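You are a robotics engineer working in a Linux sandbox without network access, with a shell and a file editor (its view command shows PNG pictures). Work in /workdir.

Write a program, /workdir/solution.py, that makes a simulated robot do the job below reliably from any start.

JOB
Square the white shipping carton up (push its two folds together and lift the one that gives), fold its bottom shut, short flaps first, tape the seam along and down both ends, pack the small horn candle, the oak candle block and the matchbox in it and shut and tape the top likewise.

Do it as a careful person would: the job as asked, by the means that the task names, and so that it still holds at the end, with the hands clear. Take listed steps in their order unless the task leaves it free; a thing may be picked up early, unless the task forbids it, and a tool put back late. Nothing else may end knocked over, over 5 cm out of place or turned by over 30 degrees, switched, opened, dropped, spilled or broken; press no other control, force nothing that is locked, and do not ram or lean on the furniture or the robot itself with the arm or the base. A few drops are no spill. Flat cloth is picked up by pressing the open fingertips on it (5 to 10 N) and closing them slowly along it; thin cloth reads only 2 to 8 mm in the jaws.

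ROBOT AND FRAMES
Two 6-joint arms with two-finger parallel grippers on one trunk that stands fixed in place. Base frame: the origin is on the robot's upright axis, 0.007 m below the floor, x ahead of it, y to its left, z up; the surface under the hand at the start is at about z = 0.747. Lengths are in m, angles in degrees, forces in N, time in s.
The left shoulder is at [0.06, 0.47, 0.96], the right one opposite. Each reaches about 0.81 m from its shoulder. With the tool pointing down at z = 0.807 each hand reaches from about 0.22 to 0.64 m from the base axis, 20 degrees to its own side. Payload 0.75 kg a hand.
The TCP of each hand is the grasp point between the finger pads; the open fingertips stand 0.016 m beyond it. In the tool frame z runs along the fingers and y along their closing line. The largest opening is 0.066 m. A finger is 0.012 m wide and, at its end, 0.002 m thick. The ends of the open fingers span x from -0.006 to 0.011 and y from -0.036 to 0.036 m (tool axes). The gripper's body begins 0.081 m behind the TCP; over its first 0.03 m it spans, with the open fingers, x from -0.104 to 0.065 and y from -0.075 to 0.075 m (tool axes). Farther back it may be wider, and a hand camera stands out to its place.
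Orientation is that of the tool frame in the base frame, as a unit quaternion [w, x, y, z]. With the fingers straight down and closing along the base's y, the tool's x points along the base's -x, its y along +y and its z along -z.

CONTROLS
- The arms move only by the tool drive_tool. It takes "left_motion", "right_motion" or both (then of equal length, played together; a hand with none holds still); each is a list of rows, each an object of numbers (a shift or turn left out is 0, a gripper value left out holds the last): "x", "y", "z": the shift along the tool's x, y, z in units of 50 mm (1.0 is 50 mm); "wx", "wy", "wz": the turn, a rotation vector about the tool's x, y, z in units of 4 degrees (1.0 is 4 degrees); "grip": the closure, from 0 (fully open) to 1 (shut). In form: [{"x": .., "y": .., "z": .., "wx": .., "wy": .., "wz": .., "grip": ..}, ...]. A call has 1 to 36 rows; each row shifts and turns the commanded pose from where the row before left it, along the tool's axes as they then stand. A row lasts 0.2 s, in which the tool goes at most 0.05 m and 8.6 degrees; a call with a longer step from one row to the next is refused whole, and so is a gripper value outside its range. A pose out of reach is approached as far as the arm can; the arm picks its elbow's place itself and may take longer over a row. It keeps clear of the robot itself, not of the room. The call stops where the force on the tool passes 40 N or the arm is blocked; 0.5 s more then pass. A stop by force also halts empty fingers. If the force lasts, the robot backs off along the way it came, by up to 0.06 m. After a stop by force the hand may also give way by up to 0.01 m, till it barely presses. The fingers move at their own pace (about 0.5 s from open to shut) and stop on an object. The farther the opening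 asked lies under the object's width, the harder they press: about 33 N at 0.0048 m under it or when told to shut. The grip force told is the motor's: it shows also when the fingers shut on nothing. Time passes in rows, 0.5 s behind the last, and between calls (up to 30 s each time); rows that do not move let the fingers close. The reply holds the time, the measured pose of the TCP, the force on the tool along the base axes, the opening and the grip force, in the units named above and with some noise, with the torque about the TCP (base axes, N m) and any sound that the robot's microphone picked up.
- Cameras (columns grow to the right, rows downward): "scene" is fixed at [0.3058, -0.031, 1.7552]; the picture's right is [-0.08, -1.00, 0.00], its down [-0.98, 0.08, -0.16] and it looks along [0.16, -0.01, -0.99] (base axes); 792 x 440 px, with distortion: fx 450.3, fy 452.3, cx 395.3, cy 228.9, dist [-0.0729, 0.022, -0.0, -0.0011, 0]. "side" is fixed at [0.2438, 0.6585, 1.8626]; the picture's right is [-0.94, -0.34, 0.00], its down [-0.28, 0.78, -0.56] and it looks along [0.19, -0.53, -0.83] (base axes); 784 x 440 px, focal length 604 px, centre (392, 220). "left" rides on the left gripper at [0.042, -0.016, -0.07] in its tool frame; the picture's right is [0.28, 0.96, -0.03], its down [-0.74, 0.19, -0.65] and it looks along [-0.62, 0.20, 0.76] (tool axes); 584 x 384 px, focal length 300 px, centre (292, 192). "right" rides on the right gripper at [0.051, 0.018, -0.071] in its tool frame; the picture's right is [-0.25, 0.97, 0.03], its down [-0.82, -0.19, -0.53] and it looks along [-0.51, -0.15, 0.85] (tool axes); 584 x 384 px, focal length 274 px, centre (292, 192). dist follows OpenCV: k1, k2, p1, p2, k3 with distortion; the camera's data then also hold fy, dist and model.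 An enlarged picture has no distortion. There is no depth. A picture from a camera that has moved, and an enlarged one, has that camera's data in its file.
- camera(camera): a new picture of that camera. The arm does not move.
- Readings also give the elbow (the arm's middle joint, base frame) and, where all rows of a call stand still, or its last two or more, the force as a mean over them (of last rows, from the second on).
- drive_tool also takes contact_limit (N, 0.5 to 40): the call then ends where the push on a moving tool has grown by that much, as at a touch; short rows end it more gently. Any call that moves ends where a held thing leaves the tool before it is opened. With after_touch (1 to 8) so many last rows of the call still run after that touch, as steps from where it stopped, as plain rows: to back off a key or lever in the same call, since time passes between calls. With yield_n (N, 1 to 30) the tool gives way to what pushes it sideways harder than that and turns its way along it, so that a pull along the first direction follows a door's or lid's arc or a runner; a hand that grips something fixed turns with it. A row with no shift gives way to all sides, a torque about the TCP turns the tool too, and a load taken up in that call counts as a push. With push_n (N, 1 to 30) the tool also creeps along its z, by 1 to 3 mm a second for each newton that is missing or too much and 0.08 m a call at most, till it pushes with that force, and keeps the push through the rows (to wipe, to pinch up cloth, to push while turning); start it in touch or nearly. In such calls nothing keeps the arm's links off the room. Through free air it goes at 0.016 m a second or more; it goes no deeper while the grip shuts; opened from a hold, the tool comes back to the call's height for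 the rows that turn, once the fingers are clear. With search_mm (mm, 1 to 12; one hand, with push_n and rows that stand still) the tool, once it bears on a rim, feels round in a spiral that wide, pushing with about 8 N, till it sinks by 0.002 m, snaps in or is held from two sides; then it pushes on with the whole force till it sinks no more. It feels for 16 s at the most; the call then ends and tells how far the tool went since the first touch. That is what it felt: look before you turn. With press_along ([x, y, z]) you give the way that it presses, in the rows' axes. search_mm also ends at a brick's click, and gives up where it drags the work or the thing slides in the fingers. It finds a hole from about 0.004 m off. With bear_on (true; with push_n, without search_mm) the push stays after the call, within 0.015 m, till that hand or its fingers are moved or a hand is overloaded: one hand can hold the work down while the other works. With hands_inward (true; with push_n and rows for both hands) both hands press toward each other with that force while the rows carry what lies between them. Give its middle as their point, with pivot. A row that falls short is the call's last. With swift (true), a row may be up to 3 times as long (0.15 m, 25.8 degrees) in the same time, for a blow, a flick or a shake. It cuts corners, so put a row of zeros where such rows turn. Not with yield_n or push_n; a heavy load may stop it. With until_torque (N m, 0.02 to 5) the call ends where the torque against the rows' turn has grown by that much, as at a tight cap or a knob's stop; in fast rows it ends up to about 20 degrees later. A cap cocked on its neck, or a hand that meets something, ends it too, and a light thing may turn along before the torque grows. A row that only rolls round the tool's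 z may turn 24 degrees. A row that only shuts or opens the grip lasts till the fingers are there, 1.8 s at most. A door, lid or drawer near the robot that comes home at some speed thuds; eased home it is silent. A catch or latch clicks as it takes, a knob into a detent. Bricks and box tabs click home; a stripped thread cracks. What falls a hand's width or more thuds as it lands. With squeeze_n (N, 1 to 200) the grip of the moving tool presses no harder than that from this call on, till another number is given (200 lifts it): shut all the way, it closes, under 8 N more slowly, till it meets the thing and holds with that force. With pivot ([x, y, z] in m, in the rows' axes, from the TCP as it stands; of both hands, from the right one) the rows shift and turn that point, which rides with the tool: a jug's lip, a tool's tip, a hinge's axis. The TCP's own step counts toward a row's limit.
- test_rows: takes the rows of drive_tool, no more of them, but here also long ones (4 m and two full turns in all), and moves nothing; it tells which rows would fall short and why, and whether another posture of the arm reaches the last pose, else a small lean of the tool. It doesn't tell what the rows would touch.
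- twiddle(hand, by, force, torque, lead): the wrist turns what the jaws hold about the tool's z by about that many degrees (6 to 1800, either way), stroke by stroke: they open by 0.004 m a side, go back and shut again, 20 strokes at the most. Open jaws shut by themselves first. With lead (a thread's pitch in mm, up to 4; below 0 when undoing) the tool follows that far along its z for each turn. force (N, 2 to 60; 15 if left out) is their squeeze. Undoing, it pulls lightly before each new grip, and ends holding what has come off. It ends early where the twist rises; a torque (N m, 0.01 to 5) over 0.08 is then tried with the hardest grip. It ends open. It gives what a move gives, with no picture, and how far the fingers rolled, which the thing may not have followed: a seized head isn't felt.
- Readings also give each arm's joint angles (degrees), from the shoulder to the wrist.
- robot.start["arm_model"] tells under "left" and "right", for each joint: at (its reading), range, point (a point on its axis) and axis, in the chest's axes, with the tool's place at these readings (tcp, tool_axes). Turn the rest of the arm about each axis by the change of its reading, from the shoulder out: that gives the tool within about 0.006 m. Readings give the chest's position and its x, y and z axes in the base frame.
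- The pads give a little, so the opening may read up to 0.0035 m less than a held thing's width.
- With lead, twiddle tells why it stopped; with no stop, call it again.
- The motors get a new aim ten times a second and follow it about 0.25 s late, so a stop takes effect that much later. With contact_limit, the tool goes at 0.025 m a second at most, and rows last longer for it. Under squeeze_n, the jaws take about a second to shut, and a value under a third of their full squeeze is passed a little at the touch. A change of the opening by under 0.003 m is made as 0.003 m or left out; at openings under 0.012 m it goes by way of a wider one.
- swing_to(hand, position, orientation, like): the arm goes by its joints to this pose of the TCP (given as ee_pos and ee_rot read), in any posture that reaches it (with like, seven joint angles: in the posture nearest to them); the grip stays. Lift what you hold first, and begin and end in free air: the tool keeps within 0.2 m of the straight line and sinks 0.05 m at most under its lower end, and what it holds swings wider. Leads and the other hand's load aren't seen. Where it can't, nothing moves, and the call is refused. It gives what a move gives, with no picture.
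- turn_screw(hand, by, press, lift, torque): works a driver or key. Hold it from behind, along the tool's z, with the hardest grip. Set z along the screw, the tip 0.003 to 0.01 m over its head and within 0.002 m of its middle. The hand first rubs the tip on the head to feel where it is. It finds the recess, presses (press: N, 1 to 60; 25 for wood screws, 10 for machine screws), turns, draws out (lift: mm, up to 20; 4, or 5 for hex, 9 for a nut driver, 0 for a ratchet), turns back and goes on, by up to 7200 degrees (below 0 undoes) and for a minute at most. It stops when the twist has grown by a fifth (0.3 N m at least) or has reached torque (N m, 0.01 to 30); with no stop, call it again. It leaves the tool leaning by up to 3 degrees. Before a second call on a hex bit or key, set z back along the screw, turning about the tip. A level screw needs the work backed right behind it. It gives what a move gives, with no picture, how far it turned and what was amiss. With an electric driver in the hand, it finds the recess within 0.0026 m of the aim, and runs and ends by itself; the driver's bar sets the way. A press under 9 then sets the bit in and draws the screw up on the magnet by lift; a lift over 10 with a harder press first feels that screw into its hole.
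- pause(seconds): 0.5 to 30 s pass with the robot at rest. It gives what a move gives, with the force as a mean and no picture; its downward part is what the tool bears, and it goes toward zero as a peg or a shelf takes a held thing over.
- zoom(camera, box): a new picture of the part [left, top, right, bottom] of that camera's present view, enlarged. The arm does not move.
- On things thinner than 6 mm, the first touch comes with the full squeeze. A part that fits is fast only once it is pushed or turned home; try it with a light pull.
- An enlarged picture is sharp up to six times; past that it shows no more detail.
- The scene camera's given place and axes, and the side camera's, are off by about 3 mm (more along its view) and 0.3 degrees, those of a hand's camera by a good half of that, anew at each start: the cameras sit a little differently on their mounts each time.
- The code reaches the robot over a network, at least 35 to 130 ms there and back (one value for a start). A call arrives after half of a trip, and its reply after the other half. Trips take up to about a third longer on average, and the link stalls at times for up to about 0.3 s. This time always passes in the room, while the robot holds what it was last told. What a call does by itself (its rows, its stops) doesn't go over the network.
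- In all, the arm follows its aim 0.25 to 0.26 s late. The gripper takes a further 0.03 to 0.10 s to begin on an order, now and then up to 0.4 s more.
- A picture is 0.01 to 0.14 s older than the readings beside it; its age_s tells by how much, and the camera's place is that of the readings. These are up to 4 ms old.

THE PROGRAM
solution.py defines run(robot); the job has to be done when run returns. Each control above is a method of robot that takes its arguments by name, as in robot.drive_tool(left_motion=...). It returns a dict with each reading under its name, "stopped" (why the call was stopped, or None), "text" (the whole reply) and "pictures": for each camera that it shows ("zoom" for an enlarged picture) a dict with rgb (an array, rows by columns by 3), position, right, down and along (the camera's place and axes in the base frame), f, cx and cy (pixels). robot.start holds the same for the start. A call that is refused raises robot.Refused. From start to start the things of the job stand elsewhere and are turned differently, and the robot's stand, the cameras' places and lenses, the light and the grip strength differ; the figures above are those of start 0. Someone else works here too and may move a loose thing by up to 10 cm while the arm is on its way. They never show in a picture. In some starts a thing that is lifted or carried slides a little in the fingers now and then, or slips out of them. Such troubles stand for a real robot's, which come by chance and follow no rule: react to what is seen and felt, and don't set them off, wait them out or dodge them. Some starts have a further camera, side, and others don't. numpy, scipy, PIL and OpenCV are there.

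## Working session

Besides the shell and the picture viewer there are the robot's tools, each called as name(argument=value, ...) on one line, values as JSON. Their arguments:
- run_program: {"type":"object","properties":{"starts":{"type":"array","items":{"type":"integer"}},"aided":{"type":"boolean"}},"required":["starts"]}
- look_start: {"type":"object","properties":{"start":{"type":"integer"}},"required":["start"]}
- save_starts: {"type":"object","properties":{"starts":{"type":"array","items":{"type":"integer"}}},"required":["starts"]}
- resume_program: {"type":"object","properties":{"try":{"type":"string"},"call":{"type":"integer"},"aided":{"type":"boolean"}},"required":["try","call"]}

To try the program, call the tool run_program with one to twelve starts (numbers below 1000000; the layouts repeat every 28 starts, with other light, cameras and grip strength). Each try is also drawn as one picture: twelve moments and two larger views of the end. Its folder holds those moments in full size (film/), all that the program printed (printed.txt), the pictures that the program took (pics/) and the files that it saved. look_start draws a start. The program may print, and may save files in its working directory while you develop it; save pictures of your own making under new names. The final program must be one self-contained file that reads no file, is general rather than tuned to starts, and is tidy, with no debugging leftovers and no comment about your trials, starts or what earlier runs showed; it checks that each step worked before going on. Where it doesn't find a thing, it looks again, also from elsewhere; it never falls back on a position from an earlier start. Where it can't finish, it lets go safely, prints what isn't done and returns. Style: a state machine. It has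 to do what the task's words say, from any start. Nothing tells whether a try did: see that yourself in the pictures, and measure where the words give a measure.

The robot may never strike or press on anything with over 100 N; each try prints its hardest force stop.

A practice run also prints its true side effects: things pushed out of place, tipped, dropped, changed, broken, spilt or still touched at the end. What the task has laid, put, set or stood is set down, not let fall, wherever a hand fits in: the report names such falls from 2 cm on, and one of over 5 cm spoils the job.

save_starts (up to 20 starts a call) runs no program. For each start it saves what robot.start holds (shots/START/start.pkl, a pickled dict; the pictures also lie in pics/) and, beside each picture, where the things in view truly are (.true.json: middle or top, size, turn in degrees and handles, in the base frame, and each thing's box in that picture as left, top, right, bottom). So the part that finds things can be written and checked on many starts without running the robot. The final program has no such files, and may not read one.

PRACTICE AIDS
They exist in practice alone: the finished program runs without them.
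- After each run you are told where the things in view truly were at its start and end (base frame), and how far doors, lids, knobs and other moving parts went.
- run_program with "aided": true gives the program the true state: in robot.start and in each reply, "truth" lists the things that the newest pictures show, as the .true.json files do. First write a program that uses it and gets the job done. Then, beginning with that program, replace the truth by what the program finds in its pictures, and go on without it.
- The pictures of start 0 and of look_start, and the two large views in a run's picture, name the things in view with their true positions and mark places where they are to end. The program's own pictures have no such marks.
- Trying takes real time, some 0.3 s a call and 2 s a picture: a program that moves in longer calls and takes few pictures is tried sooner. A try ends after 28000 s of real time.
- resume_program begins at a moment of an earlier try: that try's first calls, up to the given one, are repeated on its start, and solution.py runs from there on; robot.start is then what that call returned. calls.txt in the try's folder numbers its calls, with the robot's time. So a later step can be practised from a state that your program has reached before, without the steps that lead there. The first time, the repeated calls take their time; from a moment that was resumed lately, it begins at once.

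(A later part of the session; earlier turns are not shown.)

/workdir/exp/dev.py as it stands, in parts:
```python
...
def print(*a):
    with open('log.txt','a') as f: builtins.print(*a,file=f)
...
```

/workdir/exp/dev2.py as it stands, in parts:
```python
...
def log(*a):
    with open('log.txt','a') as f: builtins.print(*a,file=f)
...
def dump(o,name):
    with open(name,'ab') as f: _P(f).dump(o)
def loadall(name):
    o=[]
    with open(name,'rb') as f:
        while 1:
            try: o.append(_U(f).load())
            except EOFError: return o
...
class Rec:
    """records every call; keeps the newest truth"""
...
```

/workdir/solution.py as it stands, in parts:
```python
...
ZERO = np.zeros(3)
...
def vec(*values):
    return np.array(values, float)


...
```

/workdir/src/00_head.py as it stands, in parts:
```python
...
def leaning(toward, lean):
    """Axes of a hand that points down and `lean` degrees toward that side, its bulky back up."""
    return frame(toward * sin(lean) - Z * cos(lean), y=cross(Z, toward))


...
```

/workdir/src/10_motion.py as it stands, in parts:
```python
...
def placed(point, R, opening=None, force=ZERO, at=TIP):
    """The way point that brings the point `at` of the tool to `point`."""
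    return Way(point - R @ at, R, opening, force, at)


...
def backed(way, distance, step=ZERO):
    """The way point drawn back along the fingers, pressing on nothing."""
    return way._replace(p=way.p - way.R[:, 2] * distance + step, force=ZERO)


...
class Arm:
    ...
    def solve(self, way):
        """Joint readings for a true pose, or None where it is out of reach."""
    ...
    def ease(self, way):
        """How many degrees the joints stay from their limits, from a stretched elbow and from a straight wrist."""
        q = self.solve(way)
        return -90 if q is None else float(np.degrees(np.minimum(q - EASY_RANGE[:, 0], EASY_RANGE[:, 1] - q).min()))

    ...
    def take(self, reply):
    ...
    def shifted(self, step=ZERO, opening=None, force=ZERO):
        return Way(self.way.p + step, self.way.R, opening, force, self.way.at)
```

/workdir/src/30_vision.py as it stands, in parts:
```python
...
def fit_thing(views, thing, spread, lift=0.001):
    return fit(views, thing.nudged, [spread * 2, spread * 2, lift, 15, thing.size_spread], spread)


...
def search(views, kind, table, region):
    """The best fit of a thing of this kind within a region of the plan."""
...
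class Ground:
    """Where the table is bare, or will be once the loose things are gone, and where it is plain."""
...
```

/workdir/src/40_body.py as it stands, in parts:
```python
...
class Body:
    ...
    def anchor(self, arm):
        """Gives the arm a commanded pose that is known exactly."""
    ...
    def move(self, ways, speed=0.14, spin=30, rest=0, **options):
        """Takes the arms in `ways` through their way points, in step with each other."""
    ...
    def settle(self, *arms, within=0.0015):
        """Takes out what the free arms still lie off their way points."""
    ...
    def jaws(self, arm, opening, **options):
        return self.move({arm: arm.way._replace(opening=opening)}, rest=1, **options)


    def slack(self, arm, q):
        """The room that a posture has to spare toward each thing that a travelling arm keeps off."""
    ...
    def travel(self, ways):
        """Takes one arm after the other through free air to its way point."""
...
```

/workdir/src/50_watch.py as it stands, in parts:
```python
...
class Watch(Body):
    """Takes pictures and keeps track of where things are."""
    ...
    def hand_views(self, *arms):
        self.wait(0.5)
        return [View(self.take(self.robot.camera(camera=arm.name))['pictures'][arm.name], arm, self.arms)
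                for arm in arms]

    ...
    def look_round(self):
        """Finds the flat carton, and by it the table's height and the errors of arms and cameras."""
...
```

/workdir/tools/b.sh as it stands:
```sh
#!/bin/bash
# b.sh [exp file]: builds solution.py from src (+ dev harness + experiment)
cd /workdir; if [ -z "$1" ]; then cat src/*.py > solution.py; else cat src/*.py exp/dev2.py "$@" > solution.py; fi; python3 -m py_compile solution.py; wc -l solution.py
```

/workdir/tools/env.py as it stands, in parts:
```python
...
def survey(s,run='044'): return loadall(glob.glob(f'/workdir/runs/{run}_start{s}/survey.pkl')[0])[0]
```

```bash
cd /workdir && for f in f2 f3 f6 f7 f9 g1; do echo "#### $f"; cat exp/$f.py; done
```

```text
#### f2
def run(robot):
    b=Dev(robot,16); L,Rr=b.arms; b.show('start')
    O,u,a=b.cframe()
    RL=frame(-Z*cos(27)+u*sin(27),x=-u); RR=frame(-Z*cos(10)-u*sin(10),x=u)
    E=vec(-.003,0,.016)
    C=O+u*.37
    b.to({L:placed(O-u*.01+Z*.08,RL,at=E),Rr:placed(C+u*.01+Z*.08,RR,at=E)},.053)
    b.move({L:placed(O-u*.008+Z*.008,RL,at=E),Rr:placed(C+u*.008+Z*.008,RR,at=E)}); b.settle(L,Rr); b.show('down'); b.pic('scene')
    B=O+u*.22+Z*.004
    def st(F,h,v=.03):
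        b.move({L:placed(O+Z*.002,RL,force=u*F,at=E),Rr:placed(C+u*.001+Z*(.002+h),RR,force=-u*F,at=E)},speed=v); b.show(f'{F} {h}')
    for F,h in[(0,0),(6,0),(12,.004),(14,.008),(16,.012),(16,.016),(16,.02)]:
        st(F,h)
    for th,F in[(14,10),(20,8),(35,5),(50,4),(70,3)]:
        b.move({L:placed(O+Z*.002,RL,force=u*F,at=E),Rr:placed(B+.15*(u*cos(th)+Z*sin(th))-Z*.007+u*.002,turn(a,min(th-7,15))@RR,force=-u*F,at=E)},speed=.06); b.show(f'th {th}')
    b.zoom('scene',O+u*.18,.3)
    for th in(55,40,25,15):
        b.move({Rr:placed(B+.15*(u*cos(th)+Z*sin(th))-Z*.007+u*.002,turn(a,15)@RR,at=E)},speed=.06); b.show(f'th {th}')
    b.move({L:[L.shifted(-u*.01),L.shifted(Z*.15-u*.01)],Rr:[Rr.shifted(u*.01),Rr.shifted(Z*.12+u*.01)]}); b.show('free')
    b.zoom('scene',O+u*.18,.3); b.show('free')
#### f3
def main(robot):
    b=Dev(robot,resume='012'); L,Rr=b.arms; L.bias*=0; Rr.bias*=0; b.show('start')
    O,u,a=b.cframe(); th=23
    H=O+u*.18-a*.0505+Z*(.006+.15*sin(th))
    T=62; R=frame(a*cos(T)-Z*sin(T),x=u); d=-R[:,2]
    M=vec(.004,0,0)
    low=vec(.004,.033*np.sign(-R[2,1]),.016)
    b.to({L:L.shifted(Z*.08+Y*.2),Rr:placed(H-a*.09+Z*.06,R,at=low)},.066); b.show('pre')
    b.move({Rr:[placed(H-a*.09-Z*.015,R,at=low),placed(H-a*.062-Z*.015,R,at=low),placed(H+d*.04,R,at=M)]},speed=.08); b.show('in')
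    b.jaws(Rr,0); b.show('shut'); b.zoom('side',H,.3)
    P=H+d*.04
    for T,dz,dx in[(62,.03,0.01),(65,.08,0.03),(75,.14,.05),(90,.16,.06)]:
        R=frame(a*cos(T)-Z*sin(T),x=u)
        b.move({Rr:placed(P+Z*dz+a*dx,R,at=M)},speed=.08); b.zoom('side',H+Z*.05,.3); b.show(f'T{T}')
    b.pic('scene'); b.show('hang')
#### f6
def main(robot):
    b=Dev(robot,resume='018'); L,Rr=b.arms; b.show('start')
    c,u,th=tube(b); TZ=.747
    b.move({L:L.shifted(Y*.08)})
    b.move({Rr:[Rr.shifted(vec(.39,-.04,c[2])-c),Rr.shifted(vec(.39,-.04,TZ+.128)-c)]},speed=.08); b.show('down')
    b.jaws(Rr,.02); b.move({Rr:Rr.shifted(Z*.06)}); c,u,th=tube(b); b.show('free'); print(c,th)
    def ways(th,z,o=None):
        d=heading(bearing(-u)+th)
        return {h:placed(c*vec(1,1,0)+u*.112*h.sign+Z*(TZ+z),frame(-Z,x=d),o,at=M) for h in b.arms}
    def seq(a,e,z,o=None): 
        W=[ways(t,z,o) for t in np.linspace(a,e,6)]; return {h:[w[h] for w in W] for h in b.arms}
    b.to(ways(th,.28),.025); b.settle(L,Rr); b.move(ways(th,.228),speed=.06); b.move(ways(th,.228,0),rest=1); b.show('pinched')
    b.move(seq(th,158,.232)); b.pic('scene'); b.show('158'); b.wait(2)
    b.move(seq(158,90,.232)); b.move(ways(90,.228)); b.move(ways(90,.228,.05),rest=1); b.move(ways(90,.28)); c,u,th=tube(b); b.show('released'); print(c,th)
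    b.pic('side')
#### f7
def main(robot):
    b=Dev(robot,resume='019'); L,Rr=b.arms; L.bias*=0; Rr.bias*=0; b.show('start')
    c,u,th=tube(b); a=cross(Z,u); T=vec(.004,0,.016)
    def ways(f,r=.055,up=0):
        W={}
        for h in b.arms:
            o=u*h.sign; H=c+o*.11+Z*.0465; d=Z*cos(f)-o*sin(f); n=o*cos(f)+Z*sin(f)
            W[h]=placed(H+d*r+n*.005+Z*up,frame(-Z*cos(28)-o*sin(28),x=-a),0,at=T)
        return W
    def seq(fs,**k): return {h:[ways(f,**k)[h] for f in fs] for h in b.arms}
    b.move(ways(-15,up=.05)); b.move(ways(-15)); b.settle(L,Rr); b.pic('scene')
    for f in(10,30,60,90): b.move(seq([f-10,f]),speed=.05); b.show(f'f{f}')
    b.zoom('scene',c,.25)
    b.move(seq([70,50,30,10]),speed=.05); b.show('rel'); b.wait(5); b.show('5s')
    b.move(seq([30,50,70,90]),speed=.05); b.wait(20); b.show('held')
    b.move(seq([70,50,30,10]),speed=.05); b.show('rel')
    b.move(seq([30,50,70,90,110],r=.04),speed=.05); b.show('110')
    b.move(seq([70,50,30]),speed=.05); b.show('rel')
    b.move(seq([30,50,70,90,110,125],r=.03),speed=.05); b.show('125'); b.zoom('scene',c,.25)
    b.move(seq([70,50,30]),speed=.05); b.show('rel')
    b.move(ways(30,up=.08)); b.zoom('scene',c,.25); b.zoom('side',c,.25); b.show('end')
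#### f9
def main(robot):
    b=Dev(robot,resume='020'); L,Rr=b.arms; L.bias*=0; Rr.bias*=0; b.show('start')
    c,u,th=tube(b); a=cross(Z,u); T=vec(.004,0,.016)
    def ways(f,r=.035,up=0,F=0):
        W={}
        for h in b.arms:
            o=u*h.sign; H=c+o*.11+Z*.0465+a*.008; d=Z*cos(f)-o*sin(f); n=o*cos(f)+Z*sin(f)
            W[h]=placed(H+d*r+n*.005+Z*up,frame(-Z-o*sin(8)+a*sin(8),x=-a),0,at=T,force=-n*F)
        return W
    def seq(fs,**k): return {h:[ways(f,**k)[h] for f in fs] for h in b.arms}
    b.move(ways(30,up=.03)); b.move(ways(30)); b.pic('scene')
    for g,hold in((115,0),(130,0),(145,0),(145,20)):
        b.move(seq([70,90,110,g],F=7),speed=.05); b.show(f'f{g}')
        if hold: b.zoom('scene',c,.25); b.wait(hold); b.show('held')
        b.move(seq([100,70,45]),speed=.05); b.show('rel')
    b.move(ways(30,up=.08)); b.wait(10); b.zoom('scene',c,.25); b.show('end')
#### g1
def main(robot):
    b=Dev(robot,resume='022'); L,Rr=b.arms; L.bias*=0; Rr.bias*=0
    c,u,th=tube(b); a=cross(Z,u); y0=bearing(u)
    def grip(c,yaw,up=0):
        u=heading(yaw); return placed(c-cross(Z,u)*.077+Z*(.105+up),frame(-Z,x=u),at=M)
    b.to({L:Way(vec(.39,.25,1.08),L.way.R)}); b.to({Rr:[grip(c+u*.1,y0,.09),grip(c,y0,.06)]},.03); b.move({Rr:grip(c,y0)},speed=.08); b.jaws(Rr,0); b.pic('scene'); b.show('pinch')
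    goal=vec(.41,-.04,c[2])
    b.move({Rr:[grip(c+(goal-c)*t,y0*(1-t),.004) for t in np.linspace(0,1,7)]}); b.pic('scene'); b.show('turned')
    b.jaws(Rr,.03); b.move({Rr:Rr.shifted(Z*.06)})
    c,u,th=tube(b); a=cross(Z,u); T=vec(.011,0,.016)
    if b.clock<0: c,u,a=goal,X,Y
    def ways(f,r=.06,up=0,out=0,F=0):
        W={}
        for h in b.arms:
            o=-a*h.sign; H=c+o*.075+Z*.0505; d=Z*cos(f)-o*sin(f); n=o*cos(f)+Z*sin(f)
            W[h]=placed(H+d*r+n*.004+Z*up+o*out,frame(-Z*cos(55)-o*sin(55),x=-Z),.06,at=T,force=-n*F)
        return W
    def seq(fs,**k): return {h:[ways(f,**k)[h] for f in fs] for h in b.arms}
    b.to(ways(0,up=.07,out=.05),.06); b.move(ways(0,out=.02)); b.settle(L,Rr); b.pic('scene'); b.show('pre')
    b.move(ways(0),speed=.04); b.show('touch')
    for f in(10,20,30,45,60,75,90): 
        b.move(seq([f-5,f],F=5),speed=.05); b.show(f'f{f}')
        if f in(30,90): b.zoom('scene',c,.25)
    b.move(ways(90,F=10)); b.show('hard')
    b.wait(25)
    b.move(seq([70,50,30]),speed=.05); b.show('rel')
    b.move(ways(30,up=.05,out=.1)); b.zoom('scene',c,.25); b.show('end')
```

```bash
cd /workdir && for f in g2 g6 g7 g9 g10 g11; do echo "#### $f"; cat exp/$f.py; done; grep -n "def " exp/dev.py
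```

```text
#### g2
def main(robot):
    b=Dev(robot,resume='029'); L,Rr=b.arms; T=vec(.004,0,.016)
    c,u,th=tube(b); a=cross(Z,u); top=c+Z*.0545; s=-u; b.mem.update(c=c,u=u)
    G,e1,e2=gunframe(b); b.zoom('side',G,.17); print(gs(b))
    P=G-e1*.042+e2*.017-Z*.005; R=frame(-Z,x=-e1)
    b.to({Rr:[placed(P+Z*.25,R,at=T),placed(P+Z*.1,R,at=T)]},.05); b.pic('right'); b.move({Rr:placed(P,R,at=T)},speed=.08); b.jaws(Rr,0); b.show('grip'); Rr.load=(4.5,vec(-.058,.012,.011)); Rr.held=gunballs()
    b.move({Rr:Rr.shifted(Z*.2)},speed=.06); b.pic('scene'); print(gs(b)); b.show('lifted')
    def w(p,th,F=ZERO): return placed(p,frame(a,x=Z*cos(th)-s*sin(th)),force=F,at=ROL)
    def look(tag):
        b.zoom('side',Rr.point(ROL),.16); b.pic('right'); b.show(tag); print('   ',gs(b),((Rr.point(ROL)-top)*1e3).round())
    E=top+u*.114
    b.move({Rr:[w(E+u*.1-a*.12+Z*.05,-60),w(E+u*.04-Z*.055,0)]}); b.settle(Rr); b.show('hover')
    RL=frame(-Z*cos(40)+heading(-20)*sin(40),x=-Z); TL=vec(.011,0,.016); PL=top+s*.04
    b.to({L:placed(PL+Z*.07,RL,at=TL)},.066); b.settle(L); b.show('L above')
    b.move({L:[placed(PL+Z*.03,RL,at=TL),placed(PL+Z*.015,RL,at=TL,force=-Z*12),placed(PL,RL,at=TL,force=-Z*20)]},speed=.04); b.show('L press')
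    b.move({Rr:[w(E+u*.012-Z*.055,5),w(E+u*.012-Z*.055,5,s*3)]},speed=.04); look('wall')
    b.move({Rr:w(E+u*.012,5,s*3)},speed=.04); b.show('up')
    b.move({Rr:[w(E+(u*cos(k)+Z*sin(k))*.012,5,-(u*cos(k)*3+Z*sin(k)*8)) for k in(30,60,90)]},speed=.03); look('edge')
    b.move({Rr:w(E+s*.07+Z*.012,-10,-Z*10)},speed=.04); look('top')
#### g6
def main(robot):
    b=Dev(robot,resume='030'); L,Rr=b.arms; c,u=vec(.4105,-.0515,.874),heading(1); a=cross(Z,u); top=c+Z*.0525; s=-u; Rr.bias*=0; b.mem.update(c=c,u=u); ROL[:2]=-.186,-.037
    def w(x,z,th,fx=0,fz=0): return placed(top+(u*x+Z*z)/1e3,frame(a,x=Z*cos(th)-s*sin(th)),force=u*fx+Z*fz,at=ROL)
    def go(tag,*ws,speed=.04):
        b.move({Rr:list(ws)},speed=speed); b.pic('right'); r,t=roller(b); p,R=Rr.pose()
        if b.clock<0: return b.show(tag)
        print(tag,b.clock,'read',((Rr.point(ROL)-top)*1e3).round(),'true',((r-top)*1e3).round(),(t*1e3).round(),Rr.force.round(),'T %.2f'%((Rr.torque-cross(R@Rr.load[1],-Z*4.5))@a),Rr.width)
    go('pre',w(140,-34,5))
    for f in(1,2,3,4,6): go(f'wall{f}',w(126,-34,5,-f))
    for z in(-25,-8): go('up',w(126,z,5,-6))
    go('corner',w(128,-6,5),w(126,24,0),w(101,24,-8),w(101,12,-10),w(101,12,-10,0,-9))
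    go('half',w(40,12,-8,0,-9))
    TL=vec(.011,0,.016); RL=frame(-Z*cos(55)-a*sin(55),x=-Z); PL=top+a*.052
    b.move({L:L.shifted(Z*.04+s*.03)},speed=.05); b.to({L:[L.shifted(a*.12),placed(PL+Z*.05+a*.05,RL,at=TL),placed(PL+Z*.03,RL,at=TL)]}); b.move({L:[placed(PL,RL,at=TL),placed(PL,RL,at=TL,force=-Z*18)]},speed=.05)
    go('end',w(-101,12,-12,0,-9))
    go('corner',w(-101,19,-15),w(-122,16,-35),w(-132,-8,-55)); go('in',w(-126,-8,-55,7))
    go('down',w(-126,-22,-55,7)); go('down',w(-126,-35,-55,7)); go('down',w(-126,-52,-55,7)); go('back',w(-126,-38,-55,7))
    for k in range(1,6): go('off',w(-126-12*k,-38-5*k,-55+8*k))
    b.zoom('scene',top,.2)
    b.move({L:L.shifted(Z*.06+a*.08)}); b.move({Rr:[w(-160,60,-20),w(0,100,-20)]}); b.move({Rr:Rr.shifted(-a*.12)})
    b.to({L:Way(vec(.23,.04,.90),frame(heading(-50)-Z*.9,x=-Z))}); b.pic('left'); b.show('near')
    b.to({L:[Way(vec(.4,.12,1.),frame(heading(-70)-Z*.9,x=-Z)),Way(vec(.58,.06,.89),frame(heading(-88)-Z*.2,x=X))]}); b.pic('left')
#### g7
def main(robot):
    b=Dev(robot,resume='035'); L,Rr=b.arms; T=vec(.004,0,.016); L.bias*=0; Rr.bias*=0
    G,e1=vec(.469,-.413,.777),heading(24); e2=cross(e1,Z); P=G-e1*.048+e2*.017-Z*.005; R=frame(-Z,x=-e1)
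    b.move({Rr:placed(P+Z*.15,R,at=T),L:Way(vec(.45,.16,.95),frame(-Y-Z*.5,x=X))}); b.move({Rr:placed(P,R,at=T)},speed=.06); Rr.load=None; Rr.held=np.zeros((0,4)); b.jaws(Rr,.05); b.move({Rr:Rr.shifted(Z*.15)})
    c,u,th=tube(b); print(gs(b)); a=cross(Z,u); C=c-Z*.028; TC=vec(.005,0,.016)
    def ways(f,up=0,out=0,F=0):
        W={}; Q=turn(a,-f)
        for h in b.arms:
            o=-a*h.sign; R=frame(-o*cos(30*cos(f))-Q@Z*sin(30*cos(f)),x=Q@Z)
            W[h]=placed(C+o*(.079+.006*abs(sin(30*cos(f)))+out)+Z*up,R,.066,at=TC,force=-o*F)
        return W
    def seq(ws): return {h:[w[h] for w in ws] for h in b.arms}
    b.to(ways(0,.08,.05),.066); b.show('to'); b.move(ways(0,0,.015)); b.settle(L,Rr); b.move(seq([ways(0),ways(0,F=8)]),speed=.04); b.pic('scene'); b.show('clamp')
    b.move(ways(0,.09,F=8),speed=.08); b.pic('scene'); b.show('up')
    b.move(seq([ways(f,.09,F=8) for f in range(15,91,15)])); b.zoom('scene',c,.3); b.show('90')
    b.move(seq([ways(f,.09,F=8) for f in range(105,181,15)])); b.pic('scene'); b.show('180')
    b.move(ways(180,-.02,F=8),speed=.08); b.zoom('scene',c,.3); b.show('down')
    b.move(seq([ways(180,-.02),ways(180,-.01,.03),ways(180,.12,.04)]))
    c,u,th=tube(b); b.show('free')
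    if b.clock<0: c=c-Z*.074
    if u[0]<0: u=-u
    a=cross(Z,u)
    def ways(f,r=.055,up=0,F=0):
        W={}
        for h in b.arms:
            o=-a*h.sign; H=c+o*.075+Z*.0505; d=Z*cos(f)-o*sin(f); n=o*cos(f)+Z*sin(f)
            W[h]=placed(H+d*.076+Z*up,frame(-Z*cos(22)-o*sin(22),x=-o),.06,at=vec(-.012,0,-.008),force=n*F)
        return W
    b.to(ways(0,up=.07),.06); b.move(seq([ways(10,up=.04),ways(10)])); b.pic('scene'); b.show('in')
    for f in(-10,-20,-35): b.move(seq([ways(f+8,F=4),ways(f,F=4)]),speed=.05); b.pic('scene'); b.show(f'f{f}')
    b.move(seq([ways(-5),ways(-5,up=.06)])); b.move({h:h.shifted(-a*h.sign*.1) for h in b.arms}); b.zoom('scene',c,.3); b.show('end')
#### g9
def main(robot):
    b=Dev(robot,resume='038'); L,Rr=b.arms
    c,u,th=tube(b); a=cross(Z,u); z0=c[2]-.127; base=c*vec(1,1,0)+Z*z0; T=vec(.003,0,.016)
    def hand(bear,pitch,roll): return frame(heading(bear)*cos(pitch)-Z*sin(pitch),x=-Z)@turn(Z,roll)
    fc=vec(*b.things['c']['centre']); side=fc-c; side*=np.sign(side@a); side[2]=0
    P=base+side-u*.085+Z*.022; R0=hand(bearing(u),30,0)
    RL=frame(-Z*cos(40)-a*sin(40),x=-Z); top=base+Z*.181-u*.02+a*.035; TL=vec(.011,0,.016)
    b.move({Rr:Rr.shifted(-X*.03+Z*.08)}); b.to({Rr:[placed(P-u*.09+Z*.12-a*.15,R0,at=T),placed(P-u*.05+Z*.06,R0,at=T)],L:placed(top+Z*.06,RL,at=TL)},.03); b.show('to')
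    b.move({L:[placed(top,RL,.06,at=TL),placed(top,RL,.06,at=TL,force=-Z*14)],Rr:placed(P-u*.04+Z*.01,R0,.024,at=T)},speed=.06); b.pic('right'); b.show('pre')
    b.move({Rr:[placed(P-u*.028,R0,at=T),placed(P,R0,at=T,force=u*4)]},speed=.03); b.pic('right'); b.pic('scene'); b.show('in')
    b.jaws(Rr,0); b.move({Rr:Rr.shifted(),L:L.shifted()}); b.move({L:[L.shifted(Z*.04),Way(vec(.36,.24,1.0),RL)]}); b.pic('scene'); b.show('pinched')
    mid=R0.T@(base+Z*.09-P)+T
    E=vec(.44,-.05,z0); B=10; u2=heading(B); a2=cross(Z,u2)
    b.move({Rr:Rr.shifted(Z*.05)},speed=.06); b.pic('scene'); b.show('lift')
    for t in (.25,.5,.75,1):
        W=[placed((base*(1-s)+E*s)+Z*.17,hand(B*s,30-30*s,-180*s),at=mid) for s in(t-.125,t)]
        b.move({Rr:W},spin=25); b.pic('scene'); b.show(f'roll{t}')
    foot=E-a2*.077+u2*.114
    for k in (30,20,10,0):
        b.move({Rr:placed(foot+turn(a2,k)@(-u2*.199+Z*.159),hand(B,0,180),at=T)},speed=.05); b.pic('scene'); b.show(f'down{k}')
    b.zoom('scene',E+Z*.1,.3); b.mem['E']=E; b.save()
#### g10
def main(robot):
    b=Dev(robot,resume='040'); L,Rr=b.arms; T=vec(.003,0,.016)
    c,u,th=tube(b); a=cross(Z,u); z0=.747; base=c*vec(1,1,0)+Z*z0
    P=base+a*.076-u*.065+Z*.155; R=leaning(u,0)
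    b.to({L:[placed(P+Z*.07+Y*.1,R,at=T),placed(P+Z*.05,R,at=T)]},.024); b.move({L:placed(P,R,at=T)},speed=.06); b.jaws(L,0); b.pic('scene'); b.show('pinch')
    W={h:h.way for h in b.arms}
    def flare(f,o,half): return {h:[swung(W[h],base-o*h.sign*half+Z*.105,cross(Z,-o*h.sign),k) for k in f] for h in b.arms}
    b.move(flare([15,30,45],a,.075)); b.pic('scene'); b.show('flared'); b.wait(3); b.move(flare([35,22],a,.075))
    b.move({h:h.shifted(opening=.02) for h in b.arms},rest=2); b.move({Rr:[Rr.shifted(-u*.035+Z*.01),Rr.shifted(-u*.03+Z*.12)],L:[L.shifted(Z*.04+a*.02),L.shifted(Z*.08+a*.12)]}); c,u,th=tube(b); b.show('one')
    base=c*vec(1,1,0)+Z*z0; a=cross(Z,u); Q=turn(u,22); R=Q@leaning(-u,0); P=base-a*.076+Z*.105+Q@Z*.05
    b.to({Rr:placed(P+Q@Z*.07,R,at=T)},.03); b.move({Rr:placed(P,R,at=T)},speed=.06); b.jaws(Rr,0); b.show('pinch')
    A=vec(.385,-.05,z0); w=Rr.way; d=-90-bearing(u)
    b.move({Rr:[swung(w,base,Z,d*t,(A-base)*t+Z*.004*(t<1)) for t in np.linspace(0,1,9)]}); b.jaws(Rr,.025); b.move({Rr:[Rr.shifted(-Rr.way.R[:,2]*.05),Rr.shifted(-Rr.way.R[:,2]*.05+vec(0,-.15,.02))]})
    c,u,th=tube(b); b.show('turned')
    if b.clock<0: c,u=A,-Y
    u=-u*np.sign(u[1])
    base=c*vec(1,1,0)+Z*z0; a=cross(Z,u); R=leaning(a,0)
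    W={h:placed(base+u*h.sign*(.1 if h is Rr else .112)+Z*.15,R,at=T) for h in b.arms}
    b.to({h:W[h]._replace(p=W[h].p+Z*.06) for h in b.arms},.055); b.move(W,speed=.06); b.move({h:W[h]._replace(opening=0) for h in b.arms},rest=2); b.pic('scene'); b.show('pinch2')
    b.move(flare([15,30,45],-u,.11)); b.pic('scene'); b.show('flared'); b.wait(3); b.move(flare([35,22],-u,.11))
    b.move({h:h.shifted(opening=.025) for h in b.arms},rest=2); b.move({h:h.shifted(-h.way.R[:,2]*.06) for h in b.arms}); b.move({Rr:Rr.shifted(vec(-.05,-.1,0)),L:L.shifted(vec(-.05,.2,0))})
    for name,(pu,pa,roll) in (('matchbox',(.052,.038,20)),('oak candle block',(-.005,.036,20)),('small horn candle',(.015,-.04,-20))):
        c,u,th=tube(b); b.show('free')
        if b.clock<0: c,u=A,-Y
        u=-u*np.sign(u[1])
        base=c*vec(1,1,0)+Z*z0; a=cross(Z,u)
        t=b.things[name]; G=vec(*t['centre']); out=bearing(G-L.shoulder)
        if 'horn' in name: G=G-heading(t['yaw'])*.015-heading(t['yaw']+90)*.019; d=heading(t['yaw']-90-20); h=.008; op=.06
        elif 'oak' in name: d=heading(out+wrap(t['yaw']-out,90)); G=G+d*.01; h=.012; op=.066
        else: d=heading(out+wrap(t['yaw']-out,180)); G=G-d*.008; h=.006; op=.066
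        G[2]=z0+h; R=leaning(d,25)
        b.to({L:placed(G+Z*.1,R,at=T)},op); b.pic('left'); b.move({L:placed(G,R,at=T)},speed=.06); b.jaws(L,0,squeeze_n=12); b.show('grip'); wd=L.width
        b.move({L:L.shifted(Z*.08)},speed=.06); b.pic('left'); b.show('lifted'); print(b.things[name]['centre'],b.things[name]['tilt'],L.torque)
        Q=turn(u,roll); R=Q@leaning(u,25); P=base+u*pu+a*pa+Z*(.008+h+.009); up=Q@Z
        b.to({L:[placed(vec(.4,.16,z0+.22),R,at=T),placed(P+Z*.19-u*(pu+.03),R,at=T)]}); b.show('over')
        b.move({L:placed(P+Z*.08-u*(pu+.03)*.35,R,at=T)},speed=.08); b.pic('scene'); b.show('half')
        b.move({L:placed(P,R,at=T)},speed=.05); b.pic('left'); b.pic('scene'); b.show('down')
        b.jaws(L,min(.066,wd+.012),squeeze_n=200); b.move({L:[L.shifted(up*.04-u*.01),L.shifted(Z*.19-u*(pu+.03))]},speed=.08); b.move({L:L.shifted(Y*.22)}); b.zoom('scene',base,.25); b.show('out')
        t=b.things[name]; r=vec(*t['centre'])-base; print(name,r@u,r@a,r[2],t['tilt'])
#### g11
def main(robot):
    b=Dev(robot,resume='041'); L,Rr=b.arms; T=vec(.004,0,.016); TL=vec(.011,0,.016)
    b.take=lambda r,f=b.take: f(r)
    def see(tag,C):
        C=truecarton(b,C)
        if b.clock<0: b.show(tag)
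        else: print(tag,b.clock,cs(C),*[((h.point(h.way.at)-h.way.p-h.way.R@h.way.at)*1e3).round() for h in b.arms])
        return C
    def items(C): print('    ',*[(C.R.T@(vec(*b.things[n]['centre'])-C.centre)*1e3).round() for n in('matchbox','oak candle block','small horn candle')])
    C=see('start',Carton(vec(.385,-.04,.802-float(os.environ.get('LOW',0))),frame(-Z,x=heading(-103)),88,[[88]*4,[-21]*4]))
    def ways(f,r=.035,up=0,F=0):
        W={}
        for h in b.arms:
            p=C.flap(C.facing(-Y*h.sign,SHORT)); a=p.crease*np.sign(p.crease[0]); t=np.interp(f,[-20,60,90],[50,22,8])
            W[h]=placed(p.point(r,f)+p.normal(f)*.004+Z*up,frame(-Z*cos(t)-p.out*sin(t)+a*sin(8)*(t<20),x=-a),0,at=T,force=-p.normal(f)*F)
        return W
    def seq(fs,**k): return {h:[ways(f,**k)[h] for f in fs] for h in b.arms}
    b.to(ways(-38,.055,up=.01),0); C=see('pre',C)
    b.move(seq([-30,-20],r=.055),speed=.05); b.move(seq([-10,10,30],r=.055,F=4),speed=.05); C=see('30',C)
    b.move(seq([50,70],r=.045,F=5),speed=.05); b.move(seq([90,110,130,145],F=7),speed=.05); C=see('145',C); b.wait(20); C=see('held',C); items(C)
    b.move(seq([120,100,70]),speed=.05); b.move(ways(70,up=.09)); C=see('rel',C)
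    p=C.flap(C.facing(-X,LONG)); R=frame(-p.along(),x=-p.crease*np.sign(p.crease[1]))@turn(Y,10); P=p.point(.05)
    b.to({L:Way(vec(.35,.25,1.05),L.way.R)}); b.to({Rr:placed(P+p.along()*.06,R,at=T)},.03); b.move({Rr:placed(P,R,at=T)},speed=.06); b.jaws(Rr,0)
    w=Rr.way; d=-6-bearing(C.R[:,0]); step=(vec(.415,-.11,0)-C.centre)*vec(1,1,0)
    b.move({Rr:[swung(w,C.centre,Z,d*t,step*t+Z*.004*(t<1)) for t in np.linspace(0,1,9)]}); b.jaws(Rr,.025); b.move({Rr:Rr.shifted(-Rr.way.R[:,2]*.05)})
    C=see('turned',C.moved(turn(Z,d),C.centre,step)); items(C)
    def ways(f,r=.06,up=0,out=0,F=0):
        W={}
        for h in b.arms:
            p=C.flap(C.facing(-Y*h.sign,LONG))
            W[h]=placed(p.point(r,f)+p.normal(f)*.002+Z*up+p.out*out,leaning(-p.out,np.interp(f,[-20,10],[70,55])),.06,at=TL,force=-p.normal(f)*F)
        return W
    b.to(ways(-20,up=.07,out=.05),.06); b.move(ways(-20,out=.02)); b.move(ways(-20),speed=.04); C=see('touch',C)
    for f in(0,30,60,90): b.move(seq([f-15,f],F=5),speed=.05); C=see(f'f{f}',C)
    b.move(ways(90,F=10)); b.wait(15); b.move(seq([70,50,30]),speed=.05); b.move(ways(30,up=.05,out=.1)); C=see('rel',C)
    u=heading(bearing(C.R[:,0])); a=cross(Z,u); top=C.centre-C.R[:,2]*.0525; s=-u
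    G,e1,e2=gunframe(b); P=G-e1*.042+e2*.017-Z*.005; R=frame(-Z,x=-e1)
    b.to({Rr:[placed(P+Z*.2,R,at=T),placed(P+Z*.1,R,at=T)]},.05); b.move({Rr:placed(P,R,at=T)},speed=.08); b.jaws(Rr,0); Rr.load=(4.5,vec(-.058,.012,.011)); Rr.held=gunballs()
    b.move({Rr:Rr.shifted(Z*.2)},speed=.06); b.pic('right'); print(roller(b))
    def w(x,z,th,fx=0,fz=0): return placed(top+(u*x+Z*z)/1e3,frame(a,x=Z*cos(th)-s*sin(th)),force=u*fx+Z*fz,at=ROL)
    def go(tag,*ws,speed=.04):
        b.move({Rr:list(ws)},speed=speed); b.pic('right'); r,t=roller(b); p,R=Rr.pose()
        if b.clock<0: return b.show(tag)
        print(tag,b.clock,'true',((r-top)@np.c_[u,a,Z]*1e3).round(),(t*1e3).round(),Rr.force.round(),'T %.2f'%((Rr.torque-cross(R@Rr.load[1],-Z*4.5))@a),b.things['c']['centre'])
    x=w(200,80,-60); go('hover',x._replace(p=x.p-a*.12),w(150,30,0),w(145,-65,5),speed=.12); ROL[:]=roller(b)[1]
    RL=leaning(heading(-30),42); PL=top+s*.04
    b.to({L:placed(PL+Z*.07,RL,at=TL)},.066)
    b.move({L:[placed(PL+Z*.03,RL,at=TL),placed(PL+Z*.015,RL,at=TL,force=-Z*12),placed(PL,RL,at=TL,force=-Z*20)]},speed=.04); C=see('press',C); top=C.centre-C.R[:,2]*.0525
    go('wall',w(126,-65,5),w(126,-65,5,-6)); go('up',w(126,-8,5,-6))
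    go('corner',w(128,-6,5),w(126,24,0),w(101,24,-8),w(101,12,-10),w(101,12,-10,0,-9))
    go('half',w(40,12,-8,0,-9))
    RL=leaning(-a,55); PL=top+a*.052
    b.move({L:L.shifted(Z*.04+s*.03)},speed=.05); b.to({L:[L.shifted(a*.12),placed(PL+Z*.05+a*.05,RL,at=TL),placed(PL+Z*.03,RL,at=TL)]}); b.move({L:[placed(PL,RL,at=TL),placed(PL,RL,at=TL,force=-Z*18)]},speed=.05)
    go('end',w(-101,12,-12,0,-9))
    go('corner',w(-101,19,-15),w(-122,16,-35),w(-132,-8,-50)); go('in',w(-126,-8,-50,7))
    go('down',w(-126,-55,-50,7)); go('back',w(-126,-38,-50,7))
    for k in range(1,6): go('off',w(-126-12*k,-38-3*k,-50+8*k))
    b.move({L:L.shifted(Z*.06+a*.08)}); b.move({Rr:[w(-160,60,-20),w(0,100,-20)]}); b.move({Rr:Rr.shifted(-a*.12)}); b.zoom('scene',top,.2); see('end',C)
4:def print(*a):
8:def loadall(f):
15:    def __init__(s,robot,layout=None,resume=None):
27:    def take(s,r):
34:    def save(s):
36:    def play(s,steps,**o):
40:    def show(s,tag=''):
49:    def pic(s,cam):
51:    def zoom(s,cam,p,half=0.25):
57:    def wait(s,t): s.take(s.robot.pause(seconds=t))
58:    def to(s,ways,opening=None):
64:    def cframe(s):
67:def run(robot):
72:def tube(b,cam='scene'):
80:def gunframe(b,cam='scene'):
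83:def gs(b):
86:def gap(A,B): return (np.linalg.norm(A[0][:,None]-B[0][None],axis=2)-A[1][:,None]-B[1][None]).min()
87:def platgap(A):
93:        def __init__(s,robot,layout=None,resume=None):
99:        def play(s,steps,**o):
107:        def show(s,tag=''):
110:        def pic(s,*a,**k): pass
114:def gunballs():
117:def roller(b):
123:def swung(way,pivot,axis,deg,step=ZERO):
125:def leaning(toward,lean):
129:def truecarton(b,guess,cam='scene'):
140:    def res(x):
145:def cs(C): return f"{(C.centre*1e3).round(1)} yaw {bearing(C.R[:,0]):.1f} z {C.R[:,2].round(3)} th {C.corner:.1f} {C.folds.round().astype(int).ravel()}"
```

```bash
cd /workdir && cat /tmp/t2.py; cat /tmp/t1.py; cat > /tmp/t3.py <<'E'
exec(open('/workdir/tools/env.py').read())
for s in (2,5,12,13,14,17,19,26):
    b,T=survey(s); g=T['red tape gun']; print(s,g['centre'],g['yaw'],g.get('tilt'),[ (n,c[2].get('tilt')) for c in loadall(f'runs/044_start{s}/close.pkl') for n in [c[0]] if n in('lifted','held')], max(r[2].get('right_gripper_force',0) for r in loadall(f'runs/044_start{s}/rec.pkl')))
print(g); print(T.keys())
E
python3 /tmp/t3.py
```

```text
exec(open('/workdir/tools/env.py').read()); ims=[]
for s in (2,5,12,13,14,17,19,26):
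    b,T=survey(s); t=time.time(); G=Ground(b.survey,b.table,b.carton); F=[]
    for kind in (Gun,Matchbox,Block,Horn):
        off=level(b.carton.centre-LAY[s]['flat'][0]-.185*LAY[s]['flat'][1]); DEBUG=kind in(Horn,Gun)
        reg=G.room>(0 if kind is Horn else -.04)
        for o in F: reg&=cdist(PLAN.reshape(-1,3),level(o.balls[:,:3])).min(1).reshape(reg.shape)>.03
        f=search(b.survey,kind,b.table,reg); F.append(f.shape)
        if DEBUG: print(kind.name,s,tdiff(f.shape,truething(kind,T[TN[kind]]),off),round(f.support,2),round(time.time()-t,1))
    G.add(F); ims.append(np.dstack([G.bare*200,G.plain*np.uint8(120),G.bare*0])[::-1,::-1].copy())
mont(ims,3,(390,146))
exec(open('/workdir/tools/env.py').read())
class Dry(Watch):
    rows=0; pics=0
    def play(s,steps,**o):
        for a,st in steps.items():
            s.rows+=len(st); a.q,a.way=st[-1]; a.read=a.q
            s.worst=np.minimum(s.worst,np.min([s.slack(a,q) for q,_ in st],axis=0)); s.far=max(s.far,max((a.balls(q)@[1,0,0,1]).max() for q,_ in st))
    def hand_views(s,*a): s.pics+=1; return []
    def room_views(s,*a): return []
for s in range(0,28,1):
    b=Dry(start(s)); b.worst=np.ones(6); b.far=0; t=time.time()
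    try: b.look_round()
    except Trouble as e: print(e)
    print(s,b.rows/5,b.pics,(b.worst*1e3).round().astype(int),round(b.far,2),round(time.time()-t,1))Traceback (most recent call last):
  File "/tmp/t3.py", line 3, in <module>
    b,T=survey(s); g=T['red tape gun']; print(s,g['centre'],g['yaw'],g.get('tilt'),[ (n,c[2].get('tilt')) for c in loadall(f'runs/044_start{s}/close.pkl') for n in [c[0]] if n in('lifted','held')], max(r[2].get('right_gripper_force',0) for r in loadall(f'runs/044_start{s}/rec.pkl')))
                                                                                                                                                                                                                                                     ~~~~~~~^^^^^^^^^^^^^^^^^^^^^^^^^^^^^^
  File "/workdir/exp/dev2.py", line 17, in loadall
    with open(name,'rb') as f:
         ~~~~^^^^^^^^^^^
FileNotFoundError: [Errno 2] No such file or directory: 'runs/044_start2/rec.pkl'
```

View /workdir/start0/pics/000_scene.png

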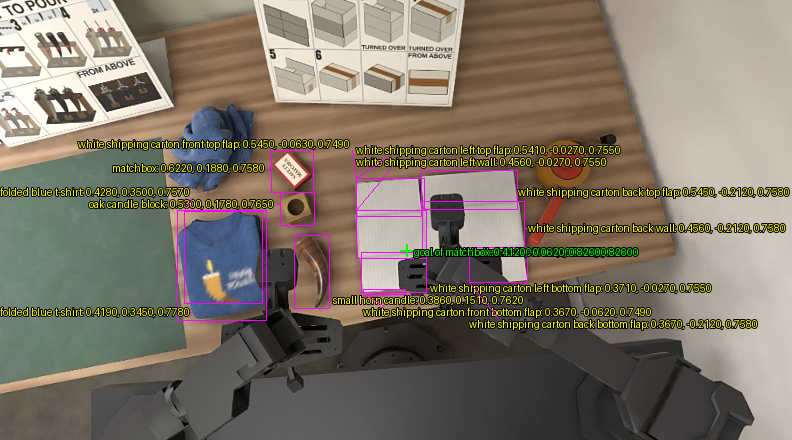

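```bash
cd /workdir && sed -i 's/, max(r\[2\].*$/)/' /tmp/t3.py && python3 /tmp/t3.py; cat > exp/h2.py <<'E'
def run(robot):
    try:
        b=Watch(Rec(robot)); L,Rr=b.arms; s=int(os.getcwd().split('start')[-1])
        for a in b.arms: b.anchor(a)
        f=b.look_round(); dump((b,b.robot.truth),'survey.pkl')
        G=Ground(b.survey,b.table,b.carton); gun=search(b.survey,Gun,b.table,G.room>-.04).shape
        grips=[(0,24,0)]+[[(0,5,0),(7,8,12),(14,6,25),(14,14,25),(11,22,25),(14,14,33),(4,20,0)],[(14,4,33),(11,28,25),(8,22,12),(8,14,12),(14,22,40),(0,30,0),(14,8,45)]][s>28]
        for x,h,t in grips:
            def way(): return placed(gun.at(vec(x,0,h)),leaning(gun.R[:,0],t),.05)
            if Rr.ease(backed(way(),0,Z*.08))<-3 or b.slack(Rr,Rr.solve(way()))[0]<-.012: log(x,h,t,'unreach'); continue
            b.travel({Rr:backed(way(),0,Z*.08)}); f=fit_thing(b.hand_views(Rr),gun,.01); gun=f.shape
            w=way(); b.move({Rr:backed(w,0,Z*.06)}); b.settle(Rr); b.move({Rr:w},speed=.08); b.jaws(Rr,0,squeeze_n=200); Rr.load=(4.5,w.R.T@(gun.at(vec(62,5,29))-w.p)); w=Rr.way
            b.move({Rr:Rr.shifted(Z*.04)},speed=.06); o=[]
            for n in (200,27,22,18,14,11):
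                b.move({Rr:[Rr.shifted(Z*.01,0),Rr.shifted(ZERO,0)]},rest=4,squeeze_n=n); b.take(b.robot.camera(camera='right')); tilt=b.robot.truth['red tape gun'].get('tilt',0); o.append((Rr.squeeze,tilt))
                if tilt>6: break
            log(x,h,t,round(f.support,2),Rr.width,o)
            b.move({Rr:w},speed=.06); Rr.load=None; b.jaws(Rr,.05); b.move({Rr:Rr.shifted(Z*.08)})
    except Exception: log(traceback.format_exc()[-500:])
E
tools/b.sh exp/h2.py
```

```text
2 [0.505, -0.299, 0.766] -8.0 0 [('lifted', 1), ('held', 103)]
5 [0.42, -0.58, 0.767] -36.0 0 [('lifted', 0), ('held', 90)]
12 [0.415, -0.524, 0.764] 44.0 0 [('lifted', 46)]
13 [0.475, -0.538, 0.773] 59.0 0 [('lifted', 18), ('held', 111)]
14 [0.433, -0.463, 0.762] 49.0 0 [('lifted', 44), ('held', 135)]
17 [0.465, -0.411, 0.768] -7.0 0 [('lifted', 0), ('held', 91)]
19 [0.512, -0.495, 0.765] 11.0 0 [('lifted', 0), ('held', 91)]
26 [0.472, -0.463, 0.762] -6.0 0 [('lifted', 0), ('held', 91)]
{'name': 'red tape gun', 'centre': [0.472, -0.463, 0.762], 'size': [0.307, 0.125, 0.058], 'yaw': -6.0, 'tilt': 0, 'foot_top_z': [0.733, 0.791], 'handles': [[0.377, -0.47, 0.762]], 'at': 55}
dict_keys(['c', 'small horn candle', 'inside', 'oak candle block', 'matchbox', 'left bottom flap', 'front bottom flap', 'folded blue t-shirt', 'left wall', 'back bottom flap', 'back wall', 'left top flap', 'front top flap', 'back top flap', 'blue t-shirt', 'red tape gun', 'carton leaflet', 'right bottom flap'])
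1193 solution.py
```

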